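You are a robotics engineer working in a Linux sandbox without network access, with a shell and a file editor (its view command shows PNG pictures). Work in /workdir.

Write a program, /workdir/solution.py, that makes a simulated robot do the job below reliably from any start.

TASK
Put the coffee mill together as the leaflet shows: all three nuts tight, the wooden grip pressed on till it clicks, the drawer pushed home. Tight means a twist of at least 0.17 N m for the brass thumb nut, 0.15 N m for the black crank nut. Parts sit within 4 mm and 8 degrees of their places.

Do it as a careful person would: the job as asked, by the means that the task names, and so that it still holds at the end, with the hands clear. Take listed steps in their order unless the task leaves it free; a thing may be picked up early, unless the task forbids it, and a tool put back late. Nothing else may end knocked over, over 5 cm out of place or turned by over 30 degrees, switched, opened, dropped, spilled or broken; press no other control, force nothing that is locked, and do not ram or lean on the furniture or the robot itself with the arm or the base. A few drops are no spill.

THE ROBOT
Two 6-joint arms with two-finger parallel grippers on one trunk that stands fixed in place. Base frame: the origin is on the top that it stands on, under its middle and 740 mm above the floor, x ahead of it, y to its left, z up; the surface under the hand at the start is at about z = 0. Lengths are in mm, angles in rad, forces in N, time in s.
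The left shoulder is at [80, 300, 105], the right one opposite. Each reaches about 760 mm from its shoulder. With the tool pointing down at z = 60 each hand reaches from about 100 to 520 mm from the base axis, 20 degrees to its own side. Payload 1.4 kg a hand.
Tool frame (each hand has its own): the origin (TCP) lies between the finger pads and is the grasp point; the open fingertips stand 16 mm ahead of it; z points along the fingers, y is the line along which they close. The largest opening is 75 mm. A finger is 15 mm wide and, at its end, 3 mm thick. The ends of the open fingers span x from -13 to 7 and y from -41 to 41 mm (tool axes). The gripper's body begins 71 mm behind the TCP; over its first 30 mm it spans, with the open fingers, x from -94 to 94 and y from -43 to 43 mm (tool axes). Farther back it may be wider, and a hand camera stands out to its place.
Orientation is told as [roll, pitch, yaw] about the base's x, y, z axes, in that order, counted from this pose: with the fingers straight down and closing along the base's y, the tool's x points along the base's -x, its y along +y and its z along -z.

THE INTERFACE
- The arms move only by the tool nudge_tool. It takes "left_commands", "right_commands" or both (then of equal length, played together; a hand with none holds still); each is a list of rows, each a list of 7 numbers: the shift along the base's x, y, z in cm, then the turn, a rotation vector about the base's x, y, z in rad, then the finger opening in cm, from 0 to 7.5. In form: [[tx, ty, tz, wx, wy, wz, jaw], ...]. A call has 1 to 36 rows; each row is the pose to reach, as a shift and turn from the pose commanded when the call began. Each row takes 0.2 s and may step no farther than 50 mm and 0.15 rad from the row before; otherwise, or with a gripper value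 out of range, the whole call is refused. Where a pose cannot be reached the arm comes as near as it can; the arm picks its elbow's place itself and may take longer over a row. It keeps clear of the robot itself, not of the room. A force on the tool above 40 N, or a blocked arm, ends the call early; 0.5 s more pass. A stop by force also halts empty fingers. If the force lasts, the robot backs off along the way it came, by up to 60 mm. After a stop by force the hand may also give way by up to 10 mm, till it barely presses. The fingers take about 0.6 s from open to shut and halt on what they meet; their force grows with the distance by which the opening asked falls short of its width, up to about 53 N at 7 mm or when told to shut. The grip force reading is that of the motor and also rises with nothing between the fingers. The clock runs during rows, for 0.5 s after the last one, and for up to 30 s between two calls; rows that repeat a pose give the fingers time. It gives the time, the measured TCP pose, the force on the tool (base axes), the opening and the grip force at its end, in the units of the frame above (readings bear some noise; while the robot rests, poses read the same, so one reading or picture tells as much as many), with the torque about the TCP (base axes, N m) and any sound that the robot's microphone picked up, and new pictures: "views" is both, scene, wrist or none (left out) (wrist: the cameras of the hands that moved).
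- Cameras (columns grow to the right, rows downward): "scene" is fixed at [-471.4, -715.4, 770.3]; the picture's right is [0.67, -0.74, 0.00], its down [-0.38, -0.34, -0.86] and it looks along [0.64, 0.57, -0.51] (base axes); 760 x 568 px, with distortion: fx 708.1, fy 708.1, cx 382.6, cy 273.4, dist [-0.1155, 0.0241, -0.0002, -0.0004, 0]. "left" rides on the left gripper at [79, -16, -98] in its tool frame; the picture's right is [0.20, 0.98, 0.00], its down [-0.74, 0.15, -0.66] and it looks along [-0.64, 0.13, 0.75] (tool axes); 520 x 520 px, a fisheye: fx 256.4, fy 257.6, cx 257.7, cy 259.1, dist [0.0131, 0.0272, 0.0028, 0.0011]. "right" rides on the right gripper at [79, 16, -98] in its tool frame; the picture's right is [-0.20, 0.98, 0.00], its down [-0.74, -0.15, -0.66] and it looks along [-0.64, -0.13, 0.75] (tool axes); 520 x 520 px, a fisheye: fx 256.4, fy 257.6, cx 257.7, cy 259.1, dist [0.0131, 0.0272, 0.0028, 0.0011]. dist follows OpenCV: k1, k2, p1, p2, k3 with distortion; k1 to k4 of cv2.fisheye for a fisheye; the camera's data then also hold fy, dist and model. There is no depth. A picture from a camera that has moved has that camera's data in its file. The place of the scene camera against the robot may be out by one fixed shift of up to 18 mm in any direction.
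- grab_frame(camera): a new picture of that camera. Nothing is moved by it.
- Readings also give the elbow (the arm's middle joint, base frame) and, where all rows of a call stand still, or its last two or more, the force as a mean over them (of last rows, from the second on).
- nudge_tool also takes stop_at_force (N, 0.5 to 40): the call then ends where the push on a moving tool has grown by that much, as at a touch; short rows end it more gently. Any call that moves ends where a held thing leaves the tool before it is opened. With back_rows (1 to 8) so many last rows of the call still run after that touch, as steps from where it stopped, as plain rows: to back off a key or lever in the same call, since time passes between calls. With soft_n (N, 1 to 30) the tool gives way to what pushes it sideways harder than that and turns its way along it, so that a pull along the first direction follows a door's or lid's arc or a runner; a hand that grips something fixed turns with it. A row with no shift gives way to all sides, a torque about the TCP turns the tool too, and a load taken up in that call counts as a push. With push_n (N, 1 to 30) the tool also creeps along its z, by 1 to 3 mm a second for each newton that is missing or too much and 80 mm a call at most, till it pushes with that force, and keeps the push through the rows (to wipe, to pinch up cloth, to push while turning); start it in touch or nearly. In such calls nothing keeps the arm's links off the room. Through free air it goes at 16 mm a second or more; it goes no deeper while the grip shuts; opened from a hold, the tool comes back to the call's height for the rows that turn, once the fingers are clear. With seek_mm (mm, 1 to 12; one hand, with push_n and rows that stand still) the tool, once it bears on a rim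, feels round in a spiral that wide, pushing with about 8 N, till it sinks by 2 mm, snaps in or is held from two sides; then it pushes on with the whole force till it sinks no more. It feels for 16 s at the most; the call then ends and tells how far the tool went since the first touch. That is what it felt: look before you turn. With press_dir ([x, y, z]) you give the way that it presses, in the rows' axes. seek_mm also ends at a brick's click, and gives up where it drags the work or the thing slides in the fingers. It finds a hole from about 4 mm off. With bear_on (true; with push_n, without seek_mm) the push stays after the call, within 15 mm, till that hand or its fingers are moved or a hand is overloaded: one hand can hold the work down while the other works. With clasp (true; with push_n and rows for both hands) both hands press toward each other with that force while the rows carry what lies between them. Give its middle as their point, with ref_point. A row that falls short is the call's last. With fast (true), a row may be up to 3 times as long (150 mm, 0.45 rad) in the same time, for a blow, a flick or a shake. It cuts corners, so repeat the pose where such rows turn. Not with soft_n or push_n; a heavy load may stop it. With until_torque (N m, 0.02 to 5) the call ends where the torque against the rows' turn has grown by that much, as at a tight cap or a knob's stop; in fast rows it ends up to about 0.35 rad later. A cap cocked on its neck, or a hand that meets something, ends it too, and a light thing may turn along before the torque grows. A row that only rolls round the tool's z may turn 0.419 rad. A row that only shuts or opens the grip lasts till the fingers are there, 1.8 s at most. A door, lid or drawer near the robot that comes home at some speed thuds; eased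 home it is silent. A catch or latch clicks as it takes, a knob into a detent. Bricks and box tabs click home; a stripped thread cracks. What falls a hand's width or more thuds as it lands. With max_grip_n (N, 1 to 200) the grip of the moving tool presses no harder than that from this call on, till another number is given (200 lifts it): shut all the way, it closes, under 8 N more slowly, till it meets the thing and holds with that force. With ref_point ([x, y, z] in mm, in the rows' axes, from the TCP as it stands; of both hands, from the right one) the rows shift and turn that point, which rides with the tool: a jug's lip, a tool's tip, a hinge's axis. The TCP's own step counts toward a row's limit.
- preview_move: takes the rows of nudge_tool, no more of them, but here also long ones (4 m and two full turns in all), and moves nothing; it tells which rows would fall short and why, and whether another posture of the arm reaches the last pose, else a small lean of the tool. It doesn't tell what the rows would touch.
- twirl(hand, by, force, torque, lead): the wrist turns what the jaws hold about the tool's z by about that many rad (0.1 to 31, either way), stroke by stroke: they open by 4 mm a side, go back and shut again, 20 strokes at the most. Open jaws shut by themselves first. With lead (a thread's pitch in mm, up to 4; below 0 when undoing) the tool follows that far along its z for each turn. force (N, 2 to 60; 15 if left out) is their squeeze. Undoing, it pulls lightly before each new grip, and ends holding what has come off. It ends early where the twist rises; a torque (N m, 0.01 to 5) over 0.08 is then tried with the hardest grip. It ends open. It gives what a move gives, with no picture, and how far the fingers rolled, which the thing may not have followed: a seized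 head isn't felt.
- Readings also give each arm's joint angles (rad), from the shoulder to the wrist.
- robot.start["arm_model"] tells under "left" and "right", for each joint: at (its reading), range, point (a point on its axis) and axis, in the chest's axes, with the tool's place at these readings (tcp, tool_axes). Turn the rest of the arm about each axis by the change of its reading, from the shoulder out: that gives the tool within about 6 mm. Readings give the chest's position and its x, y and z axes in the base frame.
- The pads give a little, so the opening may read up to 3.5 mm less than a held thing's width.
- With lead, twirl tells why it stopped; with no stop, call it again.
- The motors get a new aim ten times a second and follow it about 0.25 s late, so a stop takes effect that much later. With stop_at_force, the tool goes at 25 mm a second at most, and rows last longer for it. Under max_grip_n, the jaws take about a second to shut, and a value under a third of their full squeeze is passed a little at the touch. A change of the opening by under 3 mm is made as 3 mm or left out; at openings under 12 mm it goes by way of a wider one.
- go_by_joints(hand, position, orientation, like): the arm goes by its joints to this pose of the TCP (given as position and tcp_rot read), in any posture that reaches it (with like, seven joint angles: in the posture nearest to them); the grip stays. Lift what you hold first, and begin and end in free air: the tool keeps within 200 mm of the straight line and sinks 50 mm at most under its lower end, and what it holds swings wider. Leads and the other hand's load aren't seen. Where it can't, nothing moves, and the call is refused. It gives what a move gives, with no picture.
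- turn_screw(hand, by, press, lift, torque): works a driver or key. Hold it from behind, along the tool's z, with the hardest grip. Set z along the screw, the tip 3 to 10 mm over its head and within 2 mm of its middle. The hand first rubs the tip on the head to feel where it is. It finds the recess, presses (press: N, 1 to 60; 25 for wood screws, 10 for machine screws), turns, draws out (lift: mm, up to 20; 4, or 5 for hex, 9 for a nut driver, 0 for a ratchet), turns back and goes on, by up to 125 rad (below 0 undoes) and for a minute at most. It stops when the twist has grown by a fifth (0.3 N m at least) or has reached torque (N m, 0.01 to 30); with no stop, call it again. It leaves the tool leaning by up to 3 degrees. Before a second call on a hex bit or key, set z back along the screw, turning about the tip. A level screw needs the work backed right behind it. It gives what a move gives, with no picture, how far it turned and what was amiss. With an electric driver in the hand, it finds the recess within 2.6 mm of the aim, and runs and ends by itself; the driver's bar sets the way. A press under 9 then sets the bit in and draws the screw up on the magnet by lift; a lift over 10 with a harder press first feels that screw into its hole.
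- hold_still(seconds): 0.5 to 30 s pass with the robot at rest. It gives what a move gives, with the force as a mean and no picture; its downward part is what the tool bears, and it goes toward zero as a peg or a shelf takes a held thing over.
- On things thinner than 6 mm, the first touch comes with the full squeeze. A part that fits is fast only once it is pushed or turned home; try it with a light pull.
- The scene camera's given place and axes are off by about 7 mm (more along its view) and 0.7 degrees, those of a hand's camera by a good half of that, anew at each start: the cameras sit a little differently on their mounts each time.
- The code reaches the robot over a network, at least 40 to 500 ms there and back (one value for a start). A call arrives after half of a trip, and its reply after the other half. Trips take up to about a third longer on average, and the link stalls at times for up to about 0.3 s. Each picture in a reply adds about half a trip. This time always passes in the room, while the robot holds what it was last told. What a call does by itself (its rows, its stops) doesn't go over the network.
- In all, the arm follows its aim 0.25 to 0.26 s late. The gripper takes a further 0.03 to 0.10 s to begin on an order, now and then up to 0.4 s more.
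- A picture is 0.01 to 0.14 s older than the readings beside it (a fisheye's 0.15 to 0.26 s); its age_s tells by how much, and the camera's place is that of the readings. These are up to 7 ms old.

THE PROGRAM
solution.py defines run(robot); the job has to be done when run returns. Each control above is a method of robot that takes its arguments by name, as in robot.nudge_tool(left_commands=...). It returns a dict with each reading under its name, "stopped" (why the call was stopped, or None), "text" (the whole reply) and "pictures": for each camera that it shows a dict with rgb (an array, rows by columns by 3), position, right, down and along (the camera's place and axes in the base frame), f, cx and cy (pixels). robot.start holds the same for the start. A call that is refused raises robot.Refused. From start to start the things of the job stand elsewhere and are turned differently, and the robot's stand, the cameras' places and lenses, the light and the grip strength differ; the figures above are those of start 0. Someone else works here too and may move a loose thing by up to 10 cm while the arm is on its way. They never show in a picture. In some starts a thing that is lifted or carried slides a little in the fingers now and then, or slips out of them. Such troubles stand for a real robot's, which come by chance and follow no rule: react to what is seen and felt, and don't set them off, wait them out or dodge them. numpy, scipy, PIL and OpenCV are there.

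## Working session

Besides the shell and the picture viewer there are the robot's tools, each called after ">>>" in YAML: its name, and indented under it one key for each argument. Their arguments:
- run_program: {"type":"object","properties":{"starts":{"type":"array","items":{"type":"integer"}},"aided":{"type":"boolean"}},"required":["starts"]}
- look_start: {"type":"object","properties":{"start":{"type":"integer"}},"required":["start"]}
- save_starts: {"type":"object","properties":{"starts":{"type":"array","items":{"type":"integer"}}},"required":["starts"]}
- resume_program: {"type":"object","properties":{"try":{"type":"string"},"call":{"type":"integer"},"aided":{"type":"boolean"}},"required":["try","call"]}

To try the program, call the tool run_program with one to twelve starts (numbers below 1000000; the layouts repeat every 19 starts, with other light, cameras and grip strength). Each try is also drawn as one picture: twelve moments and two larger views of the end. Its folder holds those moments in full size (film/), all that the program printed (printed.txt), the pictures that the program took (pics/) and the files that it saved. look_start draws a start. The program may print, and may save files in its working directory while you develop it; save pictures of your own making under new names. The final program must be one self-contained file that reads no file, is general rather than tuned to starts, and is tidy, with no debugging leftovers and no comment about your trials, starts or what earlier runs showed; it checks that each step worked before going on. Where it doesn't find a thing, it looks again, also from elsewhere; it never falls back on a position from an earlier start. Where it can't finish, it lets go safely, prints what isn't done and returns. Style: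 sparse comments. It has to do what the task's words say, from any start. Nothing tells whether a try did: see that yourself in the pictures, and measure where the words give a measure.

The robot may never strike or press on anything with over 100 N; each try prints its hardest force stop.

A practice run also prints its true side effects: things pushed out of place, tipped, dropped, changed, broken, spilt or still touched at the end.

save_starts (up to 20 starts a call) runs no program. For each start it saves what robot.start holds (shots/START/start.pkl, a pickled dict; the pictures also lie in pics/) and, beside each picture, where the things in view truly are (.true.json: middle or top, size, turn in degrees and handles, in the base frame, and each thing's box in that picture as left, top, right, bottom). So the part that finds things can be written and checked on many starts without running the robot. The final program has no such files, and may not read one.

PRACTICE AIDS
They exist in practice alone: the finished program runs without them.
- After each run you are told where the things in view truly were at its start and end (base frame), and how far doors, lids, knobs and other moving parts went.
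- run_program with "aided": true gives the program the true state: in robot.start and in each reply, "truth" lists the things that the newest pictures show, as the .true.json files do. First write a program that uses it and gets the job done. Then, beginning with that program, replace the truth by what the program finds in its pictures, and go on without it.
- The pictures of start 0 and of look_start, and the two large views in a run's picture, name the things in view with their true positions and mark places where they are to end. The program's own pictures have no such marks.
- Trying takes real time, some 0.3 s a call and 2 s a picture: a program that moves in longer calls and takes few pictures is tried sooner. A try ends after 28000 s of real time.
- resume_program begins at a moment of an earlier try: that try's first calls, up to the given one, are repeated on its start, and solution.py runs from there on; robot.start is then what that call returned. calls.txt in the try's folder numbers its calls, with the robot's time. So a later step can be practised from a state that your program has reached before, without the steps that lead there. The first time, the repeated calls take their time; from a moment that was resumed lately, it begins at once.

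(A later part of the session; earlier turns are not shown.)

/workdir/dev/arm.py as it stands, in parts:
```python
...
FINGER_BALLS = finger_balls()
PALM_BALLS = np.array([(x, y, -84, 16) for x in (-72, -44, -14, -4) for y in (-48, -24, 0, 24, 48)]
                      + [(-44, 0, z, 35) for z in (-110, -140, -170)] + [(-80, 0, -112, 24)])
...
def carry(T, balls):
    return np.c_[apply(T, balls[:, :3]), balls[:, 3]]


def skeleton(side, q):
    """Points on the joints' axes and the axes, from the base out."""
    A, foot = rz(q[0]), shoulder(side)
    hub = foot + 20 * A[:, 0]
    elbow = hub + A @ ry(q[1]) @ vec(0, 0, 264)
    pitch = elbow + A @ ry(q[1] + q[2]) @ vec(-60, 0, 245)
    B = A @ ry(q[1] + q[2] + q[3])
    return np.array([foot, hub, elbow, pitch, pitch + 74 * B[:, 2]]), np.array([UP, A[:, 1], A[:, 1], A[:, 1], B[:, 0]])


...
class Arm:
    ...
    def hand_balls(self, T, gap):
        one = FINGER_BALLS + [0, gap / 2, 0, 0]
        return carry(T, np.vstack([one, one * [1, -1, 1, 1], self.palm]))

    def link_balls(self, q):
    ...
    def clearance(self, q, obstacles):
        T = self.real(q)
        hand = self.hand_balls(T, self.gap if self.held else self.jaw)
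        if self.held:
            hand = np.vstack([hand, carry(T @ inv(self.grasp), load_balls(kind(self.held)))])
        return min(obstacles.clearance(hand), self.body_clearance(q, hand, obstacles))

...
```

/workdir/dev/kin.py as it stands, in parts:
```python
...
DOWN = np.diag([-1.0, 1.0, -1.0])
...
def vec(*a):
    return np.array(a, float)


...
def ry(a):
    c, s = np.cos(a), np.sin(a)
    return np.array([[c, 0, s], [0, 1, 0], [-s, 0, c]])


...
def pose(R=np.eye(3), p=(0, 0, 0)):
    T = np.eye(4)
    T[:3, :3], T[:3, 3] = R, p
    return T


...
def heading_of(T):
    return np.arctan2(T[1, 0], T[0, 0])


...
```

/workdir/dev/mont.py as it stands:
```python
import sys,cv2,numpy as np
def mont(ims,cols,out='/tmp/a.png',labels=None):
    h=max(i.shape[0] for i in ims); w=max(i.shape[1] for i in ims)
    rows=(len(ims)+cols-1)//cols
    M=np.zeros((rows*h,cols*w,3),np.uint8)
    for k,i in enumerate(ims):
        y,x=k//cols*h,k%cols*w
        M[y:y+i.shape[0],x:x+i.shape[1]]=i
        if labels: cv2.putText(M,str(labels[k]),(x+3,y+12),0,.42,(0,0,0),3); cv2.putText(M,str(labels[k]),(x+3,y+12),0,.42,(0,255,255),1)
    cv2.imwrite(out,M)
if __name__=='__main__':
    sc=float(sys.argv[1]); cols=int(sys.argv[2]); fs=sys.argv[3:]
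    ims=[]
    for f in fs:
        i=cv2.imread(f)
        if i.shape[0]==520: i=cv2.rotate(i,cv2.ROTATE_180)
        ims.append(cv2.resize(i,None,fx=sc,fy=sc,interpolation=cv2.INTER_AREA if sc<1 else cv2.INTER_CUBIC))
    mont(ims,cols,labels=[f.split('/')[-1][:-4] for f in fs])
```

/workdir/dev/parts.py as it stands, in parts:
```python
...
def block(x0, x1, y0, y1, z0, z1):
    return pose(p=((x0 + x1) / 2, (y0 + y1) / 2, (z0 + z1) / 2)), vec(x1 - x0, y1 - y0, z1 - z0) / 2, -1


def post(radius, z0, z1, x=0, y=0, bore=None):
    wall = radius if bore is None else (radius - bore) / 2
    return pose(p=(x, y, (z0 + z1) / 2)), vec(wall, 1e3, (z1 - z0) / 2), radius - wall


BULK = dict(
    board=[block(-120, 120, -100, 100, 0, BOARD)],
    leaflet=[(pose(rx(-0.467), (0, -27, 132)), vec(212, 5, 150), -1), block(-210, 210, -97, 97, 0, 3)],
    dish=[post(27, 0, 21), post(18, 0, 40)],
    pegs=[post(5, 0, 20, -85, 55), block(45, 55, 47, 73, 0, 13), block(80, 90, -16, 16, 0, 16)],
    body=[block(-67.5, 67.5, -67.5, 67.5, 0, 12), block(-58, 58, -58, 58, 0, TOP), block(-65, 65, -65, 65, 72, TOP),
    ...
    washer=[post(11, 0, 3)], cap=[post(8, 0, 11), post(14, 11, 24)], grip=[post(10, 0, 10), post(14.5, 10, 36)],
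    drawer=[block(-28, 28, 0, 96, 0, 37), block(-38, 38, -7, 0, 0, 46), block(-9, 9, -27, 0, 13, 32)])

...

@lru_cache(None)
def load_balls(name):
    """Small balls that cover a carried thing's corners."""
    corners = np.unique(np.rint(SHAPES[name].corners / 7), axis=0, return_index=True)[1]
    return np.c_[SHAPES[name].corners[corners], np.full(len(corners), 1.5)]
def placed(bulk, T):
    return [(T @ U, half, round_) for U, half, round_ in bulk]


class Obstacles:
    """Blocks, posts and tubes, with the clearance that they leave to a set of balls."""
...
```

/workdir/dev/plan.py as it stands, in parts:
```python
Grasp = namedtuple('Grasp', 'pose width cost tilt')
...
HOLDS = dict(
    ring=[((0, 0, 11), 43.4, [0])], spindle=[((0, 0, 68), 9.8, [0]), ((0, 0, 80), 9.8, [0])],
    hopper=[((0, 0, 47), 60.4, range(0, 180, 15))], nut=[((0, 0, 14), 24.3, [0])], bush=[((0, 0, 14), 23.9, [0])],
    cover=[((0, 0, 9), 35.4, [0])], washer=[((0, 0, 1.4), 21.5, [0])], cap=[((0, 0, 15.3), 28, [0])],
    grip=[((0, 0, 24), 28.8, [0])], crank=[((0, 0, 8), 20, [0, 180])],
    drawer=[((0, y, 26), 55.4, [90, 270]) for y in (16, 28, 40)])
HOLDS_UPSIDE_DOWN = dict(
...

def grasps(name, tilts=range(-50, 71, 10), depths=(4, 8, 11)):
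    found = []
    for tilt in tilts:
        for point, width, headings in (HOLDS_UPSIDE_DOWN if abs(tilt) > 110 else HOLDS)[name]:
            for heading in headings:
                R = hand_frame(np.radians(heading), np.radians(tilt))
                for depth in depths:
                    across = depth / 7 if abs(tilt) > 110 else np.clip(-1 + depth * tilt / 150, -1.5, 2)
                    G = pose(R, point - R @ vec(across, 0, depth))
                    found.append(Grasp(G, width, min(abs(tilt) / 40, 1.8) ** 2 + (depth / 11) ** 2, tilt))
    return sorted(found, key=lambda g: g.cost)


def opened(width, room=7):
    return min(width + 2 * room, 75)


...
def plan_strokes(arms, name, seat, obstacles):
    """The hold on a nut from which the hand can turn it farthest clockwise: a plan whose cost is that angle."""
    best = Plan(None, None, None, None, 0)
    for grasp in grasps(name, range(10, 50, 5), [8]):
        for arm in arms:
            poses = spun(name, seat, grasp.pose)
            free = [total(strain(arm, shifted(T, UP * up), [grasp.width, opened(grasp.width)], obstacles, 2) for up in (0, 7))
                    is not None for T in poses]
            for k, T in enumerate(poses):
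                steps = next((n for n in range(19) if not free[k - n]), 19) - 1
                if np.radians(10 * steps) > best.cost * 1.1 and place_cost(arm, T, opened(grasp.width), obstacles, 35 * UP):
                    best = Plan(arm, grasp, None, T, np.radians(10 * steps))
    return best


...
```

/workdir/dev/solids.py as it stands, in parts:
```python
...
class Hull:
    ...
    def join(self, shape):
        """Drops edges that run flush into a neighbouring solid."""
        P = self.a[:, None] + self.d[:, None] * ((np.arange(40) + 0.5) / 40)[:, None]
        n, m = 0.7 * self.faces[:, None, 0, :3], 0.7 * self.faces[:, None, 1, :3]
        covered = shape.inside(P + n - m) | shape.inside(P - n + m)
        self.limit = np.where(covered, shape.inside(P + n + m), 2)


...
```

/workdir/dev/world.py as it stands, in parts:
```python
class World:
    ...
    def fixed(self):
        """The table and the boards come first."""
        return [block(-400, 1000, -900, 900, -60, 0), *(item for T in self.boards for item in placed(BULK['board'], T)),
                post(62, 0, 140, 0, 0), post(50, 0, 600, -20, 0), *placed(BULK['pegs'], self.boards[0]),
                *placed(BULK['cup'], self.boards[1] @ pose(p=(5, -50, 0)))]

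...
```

```bash
cd /workdir/dev && cat dev.py build.py off.py t14.py t20.py t7.py lg x1.py t2.py
```

```text
import pickle, base64, time, traceback, zlib
np.set_printoptions(precision=2, suppress=True, linewidth=200)
_calls = [0]; _shown = [0]; _log = open('log.txt', 'w'); _truth = {}
def _fmt(a):
    if isinstance(a, list): return '[' + ' '.join(map(_fmt, a)) + ']'
    if isinstance(a, (float, np.floating)): return '%.2f' % a
    if isinstance(a, tuple): return '(' + ' '.join(map(_fmt, a)) + ')'
    if isinstance(a, np.ndarray) and a.shape == (6,) and a.dtype == float and np.abs(a[3:]).max() < 3.2: return '%s%s' % (a[:3], np.degrees(a[3:]).round(1))
    return str(a)
def note(*a):
    print('[%d]' % _calls[0], *map(_fmt, a), file=_log, flush=True)
_USUAL = {'stopped', 'pictures', 'truth', 'text', 'clock', 'chest position', 'chest axes'} | {a + '_' + b for a in ('left', 'right') for b in ('position', 'tcp_rot', 'contact_force', 'torque', 'finger_gap', 'gripper_force', 'joint angles', 'elbow')}
class Spy:
    def __init__(s, robot): s.robot, s.start, s.Refused = robot, robot.start, robot.Refused; s.f = open('trace.txt', 'w')
    def __getattr__(s, name):
        def call(**kw):
            _calls[0] += 1
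            r = getattr(s.robot, name)(**kw)
            side = kw.get('hand') or ('left' if 'left_commands' in kw else 'right')
            rows = kw.get(side + '_commands')
            print(_calls[0], name, side, rows and (len(rows), np.round(rows[-1], 2).tolist()), {k: v for k, v in kw.items() if 'commands' not in k},
                  *(r.get(side + '_' + k) for k in ('position', 'contact_force', 'torque', 'finger_gap')), r.get('stopped'),
                  {k: v for k, v in r.items() if k not in _USUAL and 'mean' not in k and 'joints allow' not in k}, file=s.f, flush=True)
            s.last = r
            return r
        return call
def show(view, things, tag, centre=None, half=None, size=480):
    Ts = [(SHAPES[kind(n)], inv(view.C) @ T) for n, T in things.items()]
    name = list(things)[-1]
    if centre is None: centre, half = middle(name, things[name]), SHAPES[kind(name)].radius + 22
    c = view.pixels(centre); k = -size / 2 / (half * view.lens.f[0] / np.linalg.norm(centre - view.C[:3, 3]))
    A = np.array([[k, 0, size / 2 - k * c[0]], [0, k, size / 2 - k * c[1]]])
    im = cv2.warpAffine(view.rgb[..., ::-1].astype(np.uint8), A, (size, size), flags=cv2.INTER_CUBIC)
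    for s, T in Ts:
        l = view.outline(s, T, Ts)
        for (u, v), kd in zip(l.uv @ A[:, :2].T + A[:, 2], l.kind):
            if 0 <= u < size - 1 and 0 <= v < size - 1: im[int(v):int(v) + 2, int(u):int(u) + 2] = (255, 0, 255) if kd == 2 else (255, 255, 0)
    cv2.imwrite('o%04d_%s_%s.png' % (_calls[0], tag, name), im)
    pickle.dump((view.arm.side, view.q, view.gap, view.C, view.arm.mount, things, view.arm.held), open('o%04d_%s.pkl' % (_calls[0], tag), 'wb'))
def _strip(d, *no): return {k: v for k, v in d.items() if k not in no}
def checkpoint(job, tag):
    state = (_calls[0], _strip(vars(job), 'robot', 'readings', 'arms', 'world'), [_strip(vars(a), 'robot', 'readings') for a in job.arms], job.world and vars(job.world), _strip(job.readings, 'pictures'))
    open('state_%04d_%s.pkl' % (_calls[0], tag), 'wb').write(pickle.dumps(state)); note('---- checkpoint', tag)
_job = []
def resumed(job):
    _job.append(job)
    job.robot = Spy(job.robot)
    for a in job.arms: a.robot = job.robot
    if STATE:
        _calls[0], own, arms, world, _ = pickle.loads(zlib.decompress(base64.b64decode(STATE)))
        vars(job).update(own); job.world = World(world['boards']); vars(job.world).update(world)
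        for a, d in zip(job.arms, arms): vars(a).update(_strip(d, 'palm', 'reply'))
    return job
_run = run
def run(robot):
    try: _run(robot)
    except Exception:
        note(traceback.format_exc()); checkpoint(_job[0], 'crash'); print(''.join(traceback.format_exc().splitlines(True)[-6:]))
def truth(job, word):
    return [(t['centre'], t['foot_top_z'], t['yaw'], t['tilt'], {k: v for k, v in t.items() if k not in ('name', 'centre', 'foot_top_z', 'yaw', 'tilt', 'size', 'box')}) for t in job.robot.last.get('truth', []) if word in t['name']]

TRUE = dict(ring='ring burr', spindle='burr spindle', hopper='copper hopper', nut='thumb', bush='bush', cover='cover', crank='mill crank', washer='washer', cap='black crank', grip='grip', drawer='drawer')
"""build.py final | dev [state.pkl] [extra.py]"""
import sys,re,os,base64,zlib
D=os.path.dirname(os.path.abspath(__file__)); a=sys.argv[1:]
parts=[open(f'{D}/{m}.py').read().strip('\n') for m in open(D+'/modules.txt').read().split()]
src='\n\n\n'.join(parts)+'\n'
if a[0]=='final': src=re.sub(r'(?m)^ *#D .*\n','',src)
else:
    st=[x for x in a if x.endswith('.pkl')]; ex=[x for x in a if x.endswith('.py')]
    src=src.replace('#D ','')+'\nSTATE=%r\n'%(base64.b64encode(zlib.compress(open(st[0],'rb').read())) if st else None)+open(D+'/dev.py').read()+''.join('\n'+open(x).read() for x in ex)
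    if st: print('resume',st[0].split('/')[-2],int(st[0].split('state_')[1][:4]))
open(D+'/../solution.py','w').write(src); compile(src,'solution.py','exec'); print(len(src.splitlines()),'lines')
import json,pickle,glob,sys,os,time
D=os.path.dirname(os.path.abspath(__file__))
MODULES=[m for m in open(D+'/modules.txt').read().split() if os.path.exists(f'{D}/{m}.py')]
for _m in MODULES: exec(compile(open(f"{D}/{_m}.py").read().replace("#D note(","note(" if os.environ.get("NOTE") else "#D note("),f'{D}/{_m}.py','exec'))
from mont import mont
np.set_printoptions(precision=2,suppress=True,linewidth=170)
cv2.setNumThreads(1)
LOGS={int(f.split('start')[1].split('/')[0])%19:f for f in glob.glob(D+'/../runs/00[789]_start*/log.pkl')}
KIND={'coffee mill body':'body','ring burr':'ring','burr spindle':'spindle','copper hopper':'hopper','spindle bush':'bush','hopper cover':'cover','mill crank':'crank','brass washer':'washer','grounds drawer':'drawer','brass thumb nut':'nut','black crank nut':'cap','wooden crank grip':'grip','burr board':'burr board','crank board':'crank board','coffee mill leaflet':'leaflet','small ball dish':'dish'}
class Fake:
    Refused=ValueError
    def __init__(s,start): s.start=start
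def truths(replies):
    out={}
    for r in replies:
        for t in r.get('truth',[]):
            if t['name'] in KIND and not any(np.hypot(*(np.array(u['centre'])-t['centre'])[:2])<8 for u in out.get(KIND[t['name']],[])): out.setdefault(KIND[t['name']],[]).append(t)
    return out
def draw(view,objs,centre=None,half=None,size=520,gamma=1):
    C=view.C; Ts=[(s,inv(C)@T) for s,T in objs]
    if centre is None: c=vec(view.rgb.shape[1]/2,view.rgb.shape[0]/2); hp=c[0]
    else:
        c=view.lens.project(apply(inv(C),centre)); hp=half*view.lens.f[0]/np.linalg.norm(centre-C[:3,3])
    k=size/2/hp*(-1 if view.lens.fisheye else 1)
    A=np.array([[k,0,size/2-k*c[0]],[0,k,size/2-k*c[1]]])
    im=cv2.warpAffine((255*np.clip(view.rgb[...,::-1]/255,0,1)**gamma).astype(np.uint8),A,(size,size),flags=cv2.INTER_CUBIC)
    w=2 if abs(k)>2.5 else 1
    for s,T in Ts:
        l=view.outline(s,T,Ts)
        for (u,v),kd in zip(l.uv@A[:,:2].T+A[:,2],l.kind):
            if 0<=u<size-1 and 0<=v<size-1: im[int(v):int(v)+w,int(u):int(u)+w]=(255,0,255) if kd==2 else (255,255,0)
    return im
def note(*a): print(*a)
def load_job(path):
    n,own,arms,world,rd=pickle.load(open(path,'rb')); rd['pictures']={s:dict(right=(1,0,0),down=(0,1,0),along=(0,0,1),position=(0,0,0)) for s in('left','right')}
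    job=Job(Fake(rd)); vars(job).update(own); job.world=World(world['boards']); vars(job.world).update(world)
    for a,d in zip(job.arms,arms): vars(a).update({k:v for k,v in d.items() if k!='palm'})
    return job
def load_view(job,run,pic,pk):
    """pic: pics/NNN_side (no ext), pk: oNNNN_tag.pkl"""
    d=json.load(open(f'{run}/pics/{pic}.json')); d['rgb']=cv2.imread(f'{run}/pics/{pic}.png')[...,::-1]
    side,q,gap,C,mount,things,held=pickle.load(open(f'{run}/{pk}','rb')); v=View(d,C); v.arm=job.arms[side=='left']; v.q,v.gap=q,gap
    v.mask_hand(mount,gap); v.balance(v.arm.table); v.things=things
    return v
from t2 import *
def make_worlds(Ls):
    for L in Ls:
        arms,views,tr,B,objs=calibrated(L); w=World(B); w.things['leaflet']=find_leaflet(views,w).pose
        b=objs[0][1]; k=np.round(wrap(np.radians(tr['body'][0]['yaw'])-heading_of(b))/np.pi*2); w.things['body']=b@pose(rz(k*np.pi/2)); sh=b[:2,3]-tr['body'][0]['centre'][:2]
        for view in views: view.screens=[(SHAPES['body'],inv(view.C)@w.things['body'])]
        for name in LOOSE:
            f=search(kind(name),views,w,*w.region(),hints=[w.cup]*(name=='spindle'))
            if f and f[0].edge>.33: w.things[name]=tidy(name,f[0].pose)
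            else: print(L,'MISSING',name)
            if name in w.things and kind(name) in tr:
                d=min(np.hypot(*(middle(name,w.things[name])[:2]-sh-t['centre'][:2])) for t in tr[kind(name)])
                if d>8: print(L,name,'off',d)
        pickle.dump((B,w.things,[(a.theta,a.mount) for a in arms]),open(f'w/{L}.pkl','wb')); print(L,sh,flush=True)
def mill_world(L,upto):
    B,things,cal=pickle.load(open(f'w/{L}.pkl','rb'))
    job=load_job('../runs/025_start3/state_0467_washerdone.pkl'); w=job.world=World(B); w.things=things
    for a,(th,m) in zip(job.arms,cal):
        a.theta,a.mount,a.drift=th,m,np.eye(4); T=forward(a.side,parked(a.side))
        job.readings[a.side+'_position']=T[:3,3]; job.readings[a.side+'_tcp_rot']=Rotation.from_matrix(T[:3,:3]@DOWN).as_euler('xyz')
    for n in upto: w.mark_fitted(n,job.seat(n))
    return job
ORDER='ring spindle hopper nut1 nut2 bush cover crank washer cap grip drawer'.split()
if __name__=='__main__': make_worlds(map(int,sys.argv[1:]))
from t14 import *
SEATS['drawer']=Seat(12,[95.5],0)
for L in map(int,sys.argv[1:]):
    job=mill_world(L,ORDER[:-1]); w=job.world; body=w.things['body']; seat=body@pose(p=(0,-57.2,12)); out=-body[:3,1]
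    obs=Obstacles(job.scene('drawer')); nb=Obstacles(w.fixed()+w.bulk('drawer','body'))
    cor=[min(nb.clearance(carry(shifted(seat,out*h+UP*10),load_balls('drawer')))for h in hs) for hs in ((100,),(108,))]
    print(L,'mill',body[:2,3].astype(int),int(np.degrees(heading_of(body))),'boards',w.boards[1][:2,3].astype(int),'drawer',middle('drawer',w.things['drawer']).astype(int),int(np.degrees(heading_of(w.things['drawer']))),'corridor',np.round(cor))
    for label,holds in (('side',[((0,y,26),55.4,[90,270]) for y in (16,)]),('pinch',[((0,-2.3,35),9.6,[0,180])])):
        HOLDS['drawer']=holds; res=[]
        for g in grasps('drawer',range(-30,61,15),[8]):
            for arm in job.arms:
                ok=[strain(arm,shifted(seat@g.pose,out*h),[g.width,opened(g.width,4)],obs,1.5) is not None for h in (106,95,80,70,60,50,40)]
                n=(ok+[False]).index(False)
                if n>=3:
                    pk=best_pick(arm,'drawer',w.things['drawer'],g,obs)[0]
                    res.append('%s%d/%d:%d%s'%(arm.side[0],np.degrees(heading_of(g.pose@pose(DOWN))),g.tilt,(106,95,80,70,60,50,40)[n-1],'*' if pk else ''))
        print('    ',label,*res)
from t2 import *
def report(name,f,tr,off):
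    sh=SHAPES[kind(name)]; c=apply(f.pose,sh.middle); t=min(tr[kind(name)],key=lambda t:np.linalg.norm(c-off-t['centre']))
    tilt=np.degrees(np.arccos(np.clip(f.pose[2,2],-1,1))); yaw=np.degrees(np.arctan2(f.pose[1,0],f.pose[0,0])); per=LOOKS[kind(name)][2]
    e=c-off-t['centre']; dy=wrap(yaw-t['yaw'],per) if per else 0
    bad=np.linalg.norm(e)>(8 if name in('dish','leaflet') else 5) or abs(tilt-t['tilt'])>14 or abs(dy)>5
    return bad,'%-7s e=%s tilt %3d/%3d dyaw %4.1f  merit %.2f edge %.2f col %.2f'%(name,e.round(1),tilt,t['tilt'],dy,f.merit,f.edge,f.colour)
if __name__=='__main__':
 for L in map(int,sys.argv[1:]):
    arms,views,tr,B,objs=calibrated(L); w=World(B); off=np.r_[objs[0][1][:2,3]-tr['body'][0]['centre'][:2],0]; t0=time.time()
    for name in 'body leaflet hopper drawer cover dish spindle ring crank washer nut1 nut2 cap bush grip'.split():
        t1=time.time()
        fs=[find_leaflet(views,w)] if name=='leaflet' else search(kind(name),views,w,(40,w.boards[0][1,3]-(330 if name=='dish' else 230)),(540,w.boards[1][1,3]+180),[w.boards[1]@pose(p=(5,-50,8))] if name=='spindle' else [])
        if name=='body':
            for v in views: v.screens=[(SHAPES['body'],inv(v.C)@fs[0].pose)]
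        if not fs: print(L,name,'none'); continue
        f=fs[0]; w.things[name]=f.pose
        if kind(name) not in tr: continue
        if name=='dish': tr['dish'][0]['centre'][2]=20
        bad,txt=report(name,f,tr,off); alt=[g for g in fs if np.linalg.norm(apply(g.pose,SHAPES[kind(name)].middle)-apply(f.pose,SHAPES[kind(name)].middle))>10]
        if bad or len(sys.argv)==2 or alt and name!='nut1' and alt[0].merit>.7*f.merit: print(L,'BAD' if bad else '   ',txt,'| alt %.2f'%(alt[0].merit if alt else 0),'t %.1f'%(time.time()-t1))
    print('(%d %.0fs)'%(L,time.time()-t0),end=' ')
#!/bin/bash
# lg RUN [width] [from] [to]: log without obs lines (OBS=1 keeps them)
cat /workdir/runs/$1*/log.txt | sed 's/np.float64//g; s/  */ /g; s/\.00//g; s/stopped in row \([0-9]*\) (\(left\|right\) hand)/stop\1/' | awk -v a=${3:-0} -v b=${4:-99999} '/^\[[0-9]+\]/{n=substr($1,2)+0} n>=a&&n<=b' | { [ -n "$OBS" ] && cat || grep -v -E "\] obs |slipped"; } | grep -v "turn [1-9].*None" | cut -c1-${2:-200}
def _run(robot):
    job = resumed(Job(robot)); robot = job.robot; w = job.world
    w.turn_crank(0)
    job.press_on_grip(); checkpoint(job, 'gripdone')
from off import *
def survey(L):
    st,out=pickle.load(open(LOGS[L],'rb')); robot=Fake(st); rd=dict(st); arms=[Arm(robot,s,rd) for s in('right','left')]; views=[]
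    for a in arms:
        a.robot_arms=arms; mine=[]
        for side,r in [(a.side,st)]+out:
            if side==a.side: rd.update(r); mine.append(a.view())
        a.m0=a.mount; a.mf=fit_mount(a,mine[:7]); views+=[a.prepare(v) for v in mine]
    tr=truths([st]+[r for _,r in out]+[dict(truth=t) for c in('scene','left','right') for t in [json.load(open(f'../shots/{L}/pics/000_{c}.true.json'))['things']]])
    return arms,views,tr
if __name__=='__main__':
  for L in map(int,sys.argv[1:]):
    t0=time.time(); arms,views,tr=survey(L); t1=time.time()
    B=rough_calibration(views,arms); t2=time.time()
    B,f=calibrate(views,arms,[(SHAPES['board'],T) for T in B],(8,5,3,2)); t3=time.time()
    print(L,'mount',[a.mf.score.mean().round(2) for a in arms],'boards',[np.r_[T[:2,3],np.degrees(np.arctan2(T[1,0],T[0,0]))].round(1) for T in B],[tr[k][0]['centre'][:2] for k in('burr board','crank board')],'t %.1f %.1f %.1f'%(t1-t0,t2-t1,t3-t2))
    print('   ',((f.score*f.seen).reshape(-1,2).sum(1)/(1+f.seen.reshape(-1,2).sum(1))*100).astype(int))
    if len(sys.argv)==2: mont([draw(v,[(SHAPES['board'],T) for T in B])[200:] for v in views],4)
def calibrated(L):
    col,cal=pickle.load(open('col.pkl','rb')); th,B,objs=cal[L]
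    st,out=pickle.load(open(LOGS[L],'rb')); robot=Fake(st); rd=dict(st); arms=[Arm(robot,s,rd) for s in('right','left')]; views=[]
    for a,(t_,m_) in zip(arms,th):
        a.theta,a.mount=t_,m_
        a.robot_arms=arms
        for side,r in [(a.side,st)]+out:
            if side==a.side: rd.update(r); views.append(a.prepare(a.view()))
    tr=truths([st]+[r for _,r in out]+[dict(truth=t) for c in('scene','left','right') for t in [json.load(open(f'../shots/{L}/pics/000_{c}.true.json'))['things']]])
    return arms,views,tr,B,objs
```

```bash
cd /workdir/dev && python - <<'E'
s=open('world.py').read()
s=s.replace("post(62, 0, 140, 0, 0), post(50, 0, 600, -20, 0), *placed(BULK['pegs'], self.boards[0]),","post(60, 0, 100), (pose(ry(-0.336), (-88, 0, 340)), vec(32, 32, 280), -1), *placed(BULK['pegs'], self.boards[0]),")
open('world.py','w').write(s)
E
export OMP_NUM_THREADS=1; (python t20.py 0 1 2 3 4 5 6 7 8 9 > /tmp/a.txt 2>&1 & python t20.py 10 11 12 13 14 15 16 17 18 > /tmp/b.txt 2>&1; wait); cat /tmp/a.txt /tmp/b.txt | cut -c1-260
```

```text
0 mill [276  27] -84 boards [270 251] drawer [243 323  32] -89 corridor [20. 20.]
     side
     pinch l0/0:40* r180/0:40 l0/-15:40* r180/-15:40 l0/15:40* r180/15:40 l0/30:40 r180/30:40 l0/45:60 r180/45:40 l0/60:60 r180/60:50
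1 mill [246 120] -73 boards [227 351] drawer [200 423  30] -89 corridor [20. 20.]
     side r90/15:70
     pinch l0/0:40 r180/0:40 l0/-15:40 l0/15:40 r180/15:40 r180/30:40 l0/60:60
2 mill [256 120] -89 boards [275 352] drawer [247 422  32] -89 corridor [20. 20.]
     side r90/15:70 l90/15:70* r90/30:50 l90/30:50* r90/45:40 l90/45:40*
     pinch l0/0:40 r180/0:40 l0/-15:40* r180/15:40
3 mill [266  75] -92 boards [274 304] drawer [165 391  30] 176 corridor [20. 20.]
     side r90/15:70 l90/15:70 r90/30:50
     pinch l0/0:40 r180/0:40 l0/-15:40 l0/15:40* r180/15:40 r180/30:40 l0/60:60
4 mill [325 139] -87 boards [322 353] drawer [295 424  30] -89 corridor [20. 20.]
     side r-90/-15:50 l-90/-15:50 r90/15:70 l90/15:70* r-90/-30:40 l-90/-30:40 r90/30:50 l90/30:50* r90/45:40 l90/45:40*
     pinch l0/0:40* l0/-15:40* l0/15:40 r180/15:40 l0/-30:50* r180/30:40 r180/45:40 r180/60:50
5 mill [325 116] -22 boards [334 352] drawer [222 434  29] 75 corridor [12. 12.]
     side l-90/-15:50* r90/15:70 r90/30:50 r90/45:40
     pinch r0/0:40 l0/0:40* r180/0:40 r0/-15:40 r180/-15:40 r0/15:40 l0/15:40* r180/15:40 r0/-30:50 r180/-30:60 r0/30:40 l0/30:40* r0/45:60 l0/45:60* r0/60:60 l0/60:60
6 mill [277  87] -93 boards [286 299] drawer [259 371  31] -89 corridor [20. 20.]
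     side r90/15:70 l90/15:70 r90/30:50 l90/30:50 r90/45:40 l90/45:40
     pinch l0/0:40* r180/0:40 l0/-15:40* l0/15:40 r180/15:40 r180/30:40 r180/45:40
7 mill [311 169] -89 boards [330 399] drawer [303 470  31] -89 corridor [20. 20.]
     side r-90/-15:50 r90/15:70 l90/15:70* r-90/-30:40 r90/30:50 l90/30:50* r90/45:40 l90/45:40*
     pinch l0/0:40 l0/-15:40 r180/15:40 l0/-30:50* r180/30:40 r180/45:40 r180/60:50
8 mill [282 129] -88 boards [338 350] drawer [311 422  31] -89 corridor [20. 20.]
     side r-90/-15:50 l-90/-15:50 r90/15:70 l90/15:70* r-90/-30:40 l-90/-30:40 r90/30:50 l90/30:50* r90/45:40 l90/45:40*
     pinch l0/0:40* r180/0:50 l0/-15:40* r180/15:40 r180/30:40 r180/45:40 r180/60:50
9 mill [207 122] -91 boards [227 352] drawer [201 423  31] -89 corridor [20. 20.]
     side l-90/-15:50 r90/15:70 l90/15:70* l-90/-30:40 r90/30:50 l90/30:50*
     pinch l0/0:40
10 mill [310 -31] -89 boards [329 199] drawer [259 275  31] -92 corridor [20. 20.]
     side r90/15:70 l90/15:70
     pinch l0/0:40* r180/0:40 l0/-15:40* r180/-15:40 l0/15:40* r180/15:40 l0/30:40* r180/30:40 l0/45:60 r180/45:40* l0/60:60 r180/60:50
11 mill [298  65] -176 boards [277 302] drawer [251 374  31] -90 corridor [12. 12.]
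     side l-90/-15:50 l90/15:70 l-90/-30:40 l90/30:50 l90/45:40
     pinch l180/0:40* l180/-15:40* l180/15:40* l180/30:40* l180/45:40* r180/60:50 l180/60:50
12 mill [265 177] -95 boards [271 404] drawer [243 476  31] -89 corridor [20. 20.]
     side r90/15:70
     pinch r180/15:40 r180/30:40 r180/45:40 r180/60:50
13 mill [323 126] -89 boards [333 353] drawer [306 424  32] -89 corridor [20. 20.]
     side r-90/-15:50 l-90/-15:80 r90/15:70 l90/15:70* r-90/-30:40 l-90/-30:50 r90/30:50 l90/30:50* r90/45:40 l90/45:40*
     pinch l0/0:40* r180/0:80 l0/-15:40* l0/15:40 r180/15:40 l0/-30:50* r180/30:40 r180/45:40 l0/60:60 r180/60:50
14 mill [256  77] -83 boards [281 304] drawer [253 376  31] -89 corridor [20. 20.]
     side r90/15:70
     pinch l0/0:40* r180/0:40 l0/-15:40* l0/15:40* r180/15:40 l0/30:40 r180/30:40 l0/45:60 l0/60:60
15 mill [351  10] 81 boards [332 246] drawer [281 318  31] -90 corridor [10.  3.]
     side
     pinch r0/30:40 r0/45:60 r0/60:60
16 mill [268 120] -89 boards [293 355] drawer [267 427  31] -90 corridor [20. 20.]
     side r-90/-15:50 l-90/-15:50 r90/15:70 l90/15:70* r90/30:50 l90/30:50* r90/45:40 l90/45:40*
     pinch l0/0:40 r180/0:40 l0/-15:40* r180/15:40 r180/30:40 r180/45:40
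17 mill [222  71] 131 boards [286 305] drawer [261 377  31] -91 corridor [12. 12.]
     side l-90/-15:50 l-90/-30:40
     pinch l180/0:40* l180/-15:40* l180/15:40* l180/30:40* l180/45:40*
18 mill [277 137] 9 boards [326 351] drawer [299 423  31] -89 corridor [12. 12.]
     side r90/15:70 r90/30:50 r90/45:40
     pinch r0/0:40 l0/0:40* l0/-15:40* l180/-15:40* r0/15:40 l0/15:40 l180/-30:60* r0/30:40 l0/30:40 r0/45:60 l0/45:60 r0/60:60 l0/60:60
```

```bash
cd /workdir/dev && grep -h -o "'heard[^}]*}" ../runs/0*/trace.txt | sort | uniq -c; grep -h -o "{'[a-z][^}]*}$" ../runs/0[12]*/trace.txt | sed 's/[0-9.-]\+/N/g' | sort | uniq -c | sort -rn | head -20; ./lg 029 260 | tail -32
```

```text
      1 'heard': 'snap'}
      2 'heard': 'thud'}
     19 {'stops so far': 'N, the hardest at N N'}
     10 {'stopped in row N (left hand)': "the force on the tool changed by as much as was asked; the commanded pose now lies on the row's line, as far along as the tool got"}
      9 {'stopped in row N (left hand)': 'the torque grew by the amount asked; the commanded pose is now the measured one'}
      6 {'the left tool went since the first touch': [N, N, N]}
      2 {'stopped in row N (right hand)': "the force on the tool changed by as much as was asked; the commanded pose now lies on the row's line, as far along as the tool got"}
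      2 {'heard': 'thud'}
      1 {'the right tool went since the first touch': [N, N, N], 'stopped in row N (right hand)': 'it sank and bears again, or is held from two sides; the commanded pose is now the measured one'}
      1 {'stops so far': 'N, the hardest at N N', 'stopped in row N (right hand)': 'the force on the tool passed its limit at N N (the readings are from after the stop); the commanded pose is now the measured one'}
      1 {'left hand out of reach, approached as far as the arm can': 'row N (row N: joint N at its end (N is at the shoulder); short by N mm and N rad)'}
      1 {'heard': 'snap'}
[651] crank turn (5.10 0.18) (0.13 1.66)
[653] locate grip [(0.75 3.40 78) (0.65 2.90 64) (0.32 0.70 77) (0.31 0.70 0)]
[653] plan grip right 4.31 8.02 70.88 [-3.46 0. 26.18]
[657] gripped grip 26.90 28.80 [ 0.69 0.59 -0.36][ 0.1 0.2 -0.3]
[657] in hand [-0.87 -0.11 -0.7 ][ 0. 0. -0.2] -0.23
[660] at [ 1.99 3.9 27.95] 2.51 [-1.60 -2.20 -3.10] [([253 -10 205] [185 225] 27 8)]
[661] at [-0.25 -1.17 21.21] 0.98 [-1.80 -2 -3.40] [([251 -14 199] [178 219] 27 11)]
[662] at [-1.91 -3.48 19.18] 1.62 [0.60 2 2.40] [([251 -15 197] [177 218] 27 11)]
[663] at [-0.98 -1.44 18.99] 0.87 [1.30 2.70 1.60] [([253 -12 198] [178 218] 28 9)]
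[664] at [-0.43 0.71 19.04] 0.84 [0.90 2.20 1.60] [([253 -11 198] [178 218] 28 7)]
[664] ---- checkpoint gripover
[665] at [-1.02 -0.76 14.72] 6.57 [1.10 1.60 1.50] [([253 -11 192] [172 212] 28 7)]
[667] check grip 0.14 [ 0.34 -0.48 3.36] 1.97 [([251 -12 179] [161 197] 19 1)]
[667] ---- checkpoint gripon
[667] press plan 3.18 right 25 [0. 0.03 0.03][5.2 1. 0.1]
[672] press 4 [ 0.03 -0.08 -0.93][-0.2 0.3 -0.5] [-2.10 -2.90 -0.20] {} [([269 72 49] [0 97] -93 0) ([252 -12 179] [161 197] 19 1) ([260 30 164] [148 179] -101 1)]
[673] press 8 [-0.56 -0.5 -1.84][-0.3 0.4 -0. ] [0 0.40 7.60] {} [([269 72 49] [0 97] -93 0) ([252 -13 178] [160 197] 19 1) ([260 30 164] [148 179] -101 1)]
[674] press 12 [-0.65 -1.06 -3.25][-1.1 0.5 -0. ] [-0.90 -2.30 11.40] {} [([269 72 49] [0 97] -93 0) ([251 -13 178] [159 196] 19 1) ([259 29 163] [147 179] -101 2)]
[675] press 16 [-1.1 -2.97 -5.15][-1.2 0.8 -0.2] [0.80 0 18.30] {'heard': 'snap'} [([269 72 49] [0 97] -93 0) ([251 -14 176] [158 195] 19 2) ([259 29 163] [147 179] -101 2)]
[676] press 20 [-2.71 -3.45 -6.32][-1.7 1.1 -0.1] [0.30 -0.10 19.30] {} [([269 72 49] [0 97] -93 0) ([251 -14 176] [158 195] 19 2) ([259 29 163] [147 179] -101 2)]
[677] press 25 [ -1.97 -4.95 -10.57][-2.4 1.9 -0.2] [-0.50 -0.10 19.70] {} [([269 72 49] [0 97] -93 0) ([250 -14 176] [157 195] 19 2) ([259 29 163] [147 179] -101 2)]
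[678] press 30 [ -3.79 -4.85 -12.97][-2.9 2.2 -0.2] [1 0.90 23.30] {} [([269 72 49] [0 97] -93 0) ([249 -14 176] [157 194] 18 2) ([258 28 163] [146 179] -102 2)]
[681] check grip 0.81 [-0.06 -1.32 1.1 ] 1.22 [([250 -12 178] [159 196] 18 1)]
[681] ---- checkpoint gripdone
```

```bash
cd /workdir/dev && python - <<'E'
import re
s=open('plan.py').read()
s=s.replace("drawer=[((0, y, 26), 55.4, [90, 270]) for y in (16, 28, 40)])","drawer=[((0, 16, 26), 55.4, [90, 270]), ((0, -2.3, 36.5), 9.6, [0, 180])])")
s=s.replace('''def grasps(name, tilts=range(-50, 71, 10), depths=(4, 8, 11)):
    found = []
''','''@lru_cache(None)
def grasps(name, tilts=range(-50, 71, 10), depths=(4, 8, 11)):
    found, own = [], Obstacles(BULK[name])
''')
s=s.replace('''                    found.append(Grasp(G, width, min(abs(tilt) / 40, 1.8) ** 2 + (depth / 11) ** 2, tilt))
''','''                    if own.clearance(carry(G, hand_balls(opened(width)))) > 0:
                        found.append(Grasp(G, width, min(abs(tilt) / 40, 1.8) ** 2 + (depth / 11) ** 2, tilt))
''')
s=s.replace('''def opened(width, room=7):
    return min(width + 2 * room, 75)
''','''def opened(width, room=7):
    return min(width + min(2 * room, width), 75)
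''')
s=s.replace("grasps(name, range(10, 50, 5), [8])","grasps(name, range(10, 50, 5), (8,))")
open('plan.py','w').write(s)
s=open('arm.py').read()
s=s.replace('''def skeleton(side, q):''','''def hand_balls(gap, palm=PALM_BALLS):
    one = FINGER_BALLS + [0, gap / 2, 0, 0]
    return np.vstack([one, one * [1, -1, 1, 1], palm])


def skeleton(side, q):''')
s=s.replace('''        one = FINGER_BALLS + [0, gap / 2, 0, 0]
        return carry(T, np.vstack([one, one * [1, -1, 1, 1], self.palm]))
''','''        return carry(T, hand_balls(gap, self.palm))
''')
open('arm.py','w').write(s)
s=open('parts.py').read()
s=s.replace("drawer=[block(-28, 28, 0, 96, 0, 37), block(-38, 38, -7, 0, 0, 46), block(-9, 9, -27, 0, 13, 32)])",
"""drawer=[block(-28, -24, 0, 96, 0, 37), block(24, 28, 0, 96, 0, 37), block(-28, 28, 20, 96, 0, 37), block(-28, 28, 0, 96, 0, 4),
            block(-38, 38, -7, 0, 0, 46), block(-3, 3, -19, 0, 19, 25.5), block(-9, 9, -26.6, -18.8, 13, 31.3)])""")
open('parts.py','w').write(s)
E
cat > /tmp/t.py <<'E'
from off import *
for n in HOLDS:
    g=grasps(n,range(-175,180,15),(4,8,11)); d={}
    for t in range(-175,180,15):
        d[t]=sum(x.tilt==t for x in g)
    print(n,' '.join('%d:%d'%kv for kv in d.items()))
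for g in grasps('cover'): print(g.tilt, g.pose[:3,3].round(0),end='; ')
print()
for g in grasps('drawer'): print(g.tilt, g.width, int(np.degrees(heading_of(g.pose@pose(DOWN)))), g.pose[2,3].round(0),end='; ')
E
PYTHONPATH=. python /tmp/t.py
```

```text
Traceback (most recent call last):
  File "/tmp/t.py", line 1, in <module>
    from off import *
  File "/workdir/dev/off.py", line 4, in <module>
    for _m in MODULES: exec(compile(open(f"{D}/{_m}.py").read().replace("#D note(","note(" if os.environ.get("NOTE") else "#D note("),f'{D}/{_m}.py','exec'))
                       ~~~~^^^^^^^^^^^^^^^^^^^^^^^^^^^^^^^^^^^^^^^^^^^^^^^^^^^^^^^^^^^^^^^^^^^^^^^^^^^^^^^^^^^^^^^^^^^^^^^^^^^^^^^^^^^^^^^^^^^^^^^^^^^^^^^^^^
  File "/workdir/dev/kin.py", line 2, in <module>
    import cv2
ModuleNotFoundError: No module named 'cv2'
```

```bash
cd /workdir/dev && cat > py <<'E'
#!/bin/bash
OMP_NUM_THREADS=1 PYTHONPATH=/workdir/dev:$PYTHONPATH exec python "$@"
E
chmod +x py; ./py /tmp/t.py
```

```text
ring -175:3 -160:3 -145:3 -130:3 -115:3 -100:3 -85:3 -70:3 -55:3 -40:3 -25:3 -10:3 5:3 20:3 35:3 50:3 65:3 80:3 95:3 110:3 125:3 140:3 155:3 170:3
spindle -175:0 -160:0 -145:0 -130:0 -115:5 -100:6 -85:6 -70:6 -55:6 -40:6 -25:6 -10:6 5:6 20:6 35:6 50:6 65:6 80:6 95:6 110:6 125:6 140:6 155:6 170:0
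hopper -175:3 -160:3 -145:3 -130:3 -115:3 -100:7 -85:21 -70:36 -55:36 -40:36 -25:36 -10:36 5:36 20:36 35:36 50:36 65:36 80:36 95:36 110:36 125:3 140:3 155:3 170:3
nut -175:3 -160:3 -145:3 -130:3 -115:3 -100:3 -85:3 -70:3 -55:3 -40:3 -25:3 -10:3 5:3 20:3 35:3 50:3 65:3 80:3 95:3 110:3 125:3 140:3 155:3 170:3
bush -175:3 -160:3 -145:3 -130:3 -115:3 -100:3 -85:3 -70:3 -55:3 -40:3 -25:3 -10:3 5:3 20:3 35:3 50:3 65:3 80:3 95:3 110:3 125:3 140:3 155:3 170:3
cover -175:3 -160:3 -145:3 -130:3 -115:3 -100:0 -85:0 -70:0 -55:0 -40:1 -25:1 -10:1 5:1 20:0 35:0 50:0 65:0 80:0 95:0 110:0 125:3 140:3 155:3 170:3
washer -175:3 -160:3 -145:3 -130:3 -115:3 -100:3 -85:3 -70:3 -55:3 -40:3 -25:3 -10:3 5:3 20:3 35:3 50:3 65:3 80:3 95:3 110:3 125:3 140:3 155:3 170:3
cap -175:3 -160:3 -145:3 -130:3 -115:3 -100:3 -85:3 -70:3 -55:3 -40:3 -25:3 -10:3 5:3 20:3 35:3 50:3 65:3 80:3 95:3 110:3 125:3 140:3 155:3 170:3
grip -175:3 -160:3 -145:3 -130:3 -115:3 -100:3 -85:3 -70:3 -55:3 -40:3 -25:3 -10:3 5:3 20:3 35:3 50:3 65:3 80:3 95:3 110:3 125:3 140:3 155:3 170:3
crank -175:6 -160:6 -145:6 -130:6 -115:6 -100:3 -85:3 -70:3 -55:3 -40:6 -25:6 -10:6 5:6 20:6 35:6 50:6 65:6 80:3 95:3 110:3 125:4 140:6 155:6 170:6
drawer -175:3 -160:3 -145:3 -130:3 -115:2 -100:0 -85:0 -70:1 -55:3 -40:3 -25:7 -10:7 5:7 20:9 35:7 50:7 65:9 80:1 95:0 110:0 125:1 140:3 155:3 170:3
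0 [-1.  0. 20.]; -10 [ 0.  0. 20.]; -20 [ 2.  0. 20.]; -30 [ 4.  0. 19.]; -40 [ 6.  0. 18.]; -50 [ 7.  0. 17.]; 
0 55.4 90 30.0; -10 55.4 90 30.0; 10 55.4 90 30.0; -20 55.4 90 30.0; 20 55.4 90 30.0; 0 55.4 90 34.0; 0 9.6 0 44.0; 0 9.6 180 44.0; -10 55.4 90 34.0; -10 9.6 0 45.0; -10 9.6 180 45.0; 10 55.4 90 34.0; 10 9.6 0 44.0; 10 9.6 180 44.0; -30 55.4 90 30.0; 30 55.4 -90 29.0; -20 55.4 90 34.0; -20 9.6 0 45.0; -20 9.6 180 45.0; 20 55.4 90 34.0; 20 55.4 -90 34.0; 20 9.6 0 44.0; 20 9.6 180 44.0; 0 55.4 90 37.0; 0 9.6 0 48.0; 0 9.6 180 48.0; -10 55.4 90 37.0; -10 9.6 0 48.0; -10 9.6 180 48.0; 10 55.4 90 37.0; 10 9.6 0 47.0; 10 9.6 180 47.0; -30 55.4 90 34.0; -30 9.6 0 44.0; -30 9.6 180 44.0; 30 55.4 -90 33.0; 30 9.6 0 44.0; 30 9.6 180 44.0; -40 55.4 90 30.0; 40 55.4 -90 29.0; -20 55.4 90 37.0; -20 9.6 0 47.0; -20 9.6 180 47.0; 20 55.4 90 36.0; 20 55.4 -90 36.0; 20 9.6 0 47.0; 20 9.6 180 47.0; -40 55.4 90 33.0; 40 55.4 -90 33.0; 40 9.6 0 43.0; 40 9.6 180 43.0; -30 55.4 90 36.0; -30 9.6 0 47.0; -30 9.6 180 47.0; 30 55.4 -90 36.0; 30 9.6 0 47.0; 30 9.6 180 47.0; -50 55.4 90 30.0; 50 55.4 -90 29.0; -40 55.4 90 35.0; 40 55.4 -90 36.0; 40 9.6 0 46.0; 40 9.6 180 46.0; -50 55.4 90 32.0; 50 55.4 -90 32.0; 50 9.6 0 43.0; 50 9.6 180 43.0; 60 55.4 -90 29.0; 60 9.6 0 39.0; 60 9.6 180 39.0; -50 55.4 90 34.0; 50 55.4 -90 35.0; 50 9.6 0 45.0; 50 9.6 180 45.0; 60 55.4 -90 32.0; 60 9.6 0 42.0; 60 9.6 180 42.0; 70 55.4 -90 28.0; 70 9.6 0 39.0; 70 9.6 180 39.0; 60 55.4 -90 33.0; 60 9.6 0 44.0; 60 9.6 180 44.0; 70 55.4 -90 31.0; 70 9.6 0 41.0; 70 9.6 180 41.0; 70 55.4 -90 32.0; 70 9.6 0 42.0; 70 9.6 180 42.0; 
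```

```bash
cd /workdir/dev && grep -h -E "plan |gripped|in hand|check" ../runs/02[45]*/log.txt | sed 's/np.float64//g; s/  */ /g' | cut -c1-170; sed -i 's/hand_balls(opened(width)))) > 0:/hand_balls(opened(width)))) > -1:/; s/cover=\[((0, 0, 9), 35.4, \[0\])\]/cover=[((0, 0, 10.5), 35.4, [0])]/' plan.py; ./py /tmp/t.py | grep -A1 -E "^(drawer)" | tail -1
```

```text
[178] plan nut1 left 6.26 15.08 15.00 [-2.26 0. 21.68]
[183] gripped nut1 23.50 24.30 [ 1.73 -2.9 -1.45][-0.5 -0.4 0. ]
[183] in hand [ 1.62 -0.01 -1.99][-0. 0.8 -0.1] 0.16
[277] ---- checkpoint seated
[280] ---- checkpoint nut1done
[282] plan nut2 left 5.28 20.65 20.00 [-2.67 0. 21.54]
[288] gripped nut2 23.80 24.30 [-0.45 -1.68 -0.83][-0.2 0.3 0. ]
[288] in hand [ 0.93 0.08 -0.96][-0.2 0.7 0.2] 0.02
[360] ---- checkpoint seated
[363] ---- checkpoint nut2done
[365] plan bush left 2.92 13.80 10.00 [-2.17 0. 24.79]
[372] gripped bush 22.40 23.90 [-0.69 -2.49 1.17][-0.5 -0.2 0.1]
[372] in hand [ 1.05 0.14 -0.88][-0.3 3.4 -0.1] 0.01
[389] ---- checkpoint bushdone
[412] plan cover left 1.71 19.94 20.00 [-3.32 0. 19.5 ]
[416] gripped cover 34.70 35.40 [-0.03 -2. 0.29][-0.6 -0.1 -0.4]
[416] in hand [4.07 0.03 0.87][-0.2 1.1 -0.5] 0.18
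[428] ---- checkpoint coverdone
[430] plan crank left 2.60 17.74 20.00 [-3.32 0. 18.5 ]
[435] gripped crank 19.70 20 [-1.92 -0.26 0.35][0.1 0.4 0.2]
[435] in hand [ 0.42 -0.07 -0.44][ 0.2 -4.1 -0.4] 0.08
[441] ---- checkpoint onsquare
[452] ---- checkpoint crankdone
[454] plan washer right 2.69 29.74 30.00 [-4.46 0. 11.53]
[458] gripped washer 20.70 21.50 [ 0.72 0.47 -1.26][ 0. -0. 0.2]
[458] in hand [ 0.37 0.07 -0.74][-0.4 0.3 -0.3] -0.54
[467] ---- checkpoint washerdone
0 [-1.  0. 18.]; -10 [-0.  0. 19.]; -20 [ 1.  0. 19.]; 0 [-1.  0. 22.]; -10 [ 0.  0. 22.]; 10 [-2.  0. 21.]; -30 [ 3.  0. 18.]; -20 [ 2.  0. 21.]; 20 [-3.  0. 21.]; -40 [ 4.  0. 18.]; -30 [ 4.  0. 21.]; 30 [-4.  0. 21.]; -40 [ 6.  0. 20.]; 40 [-6.  0. 20.]; -50 [ 5.  0. 17.]; -50 [ 7.  0. 19.]; 50 [-7.  0. 19.]; 60 [-6.  0. 16.]; 60 [-9.  0. 18.]; 70 [-7.  0. 15.]; 70 [-10.   0.  16.]; 
```

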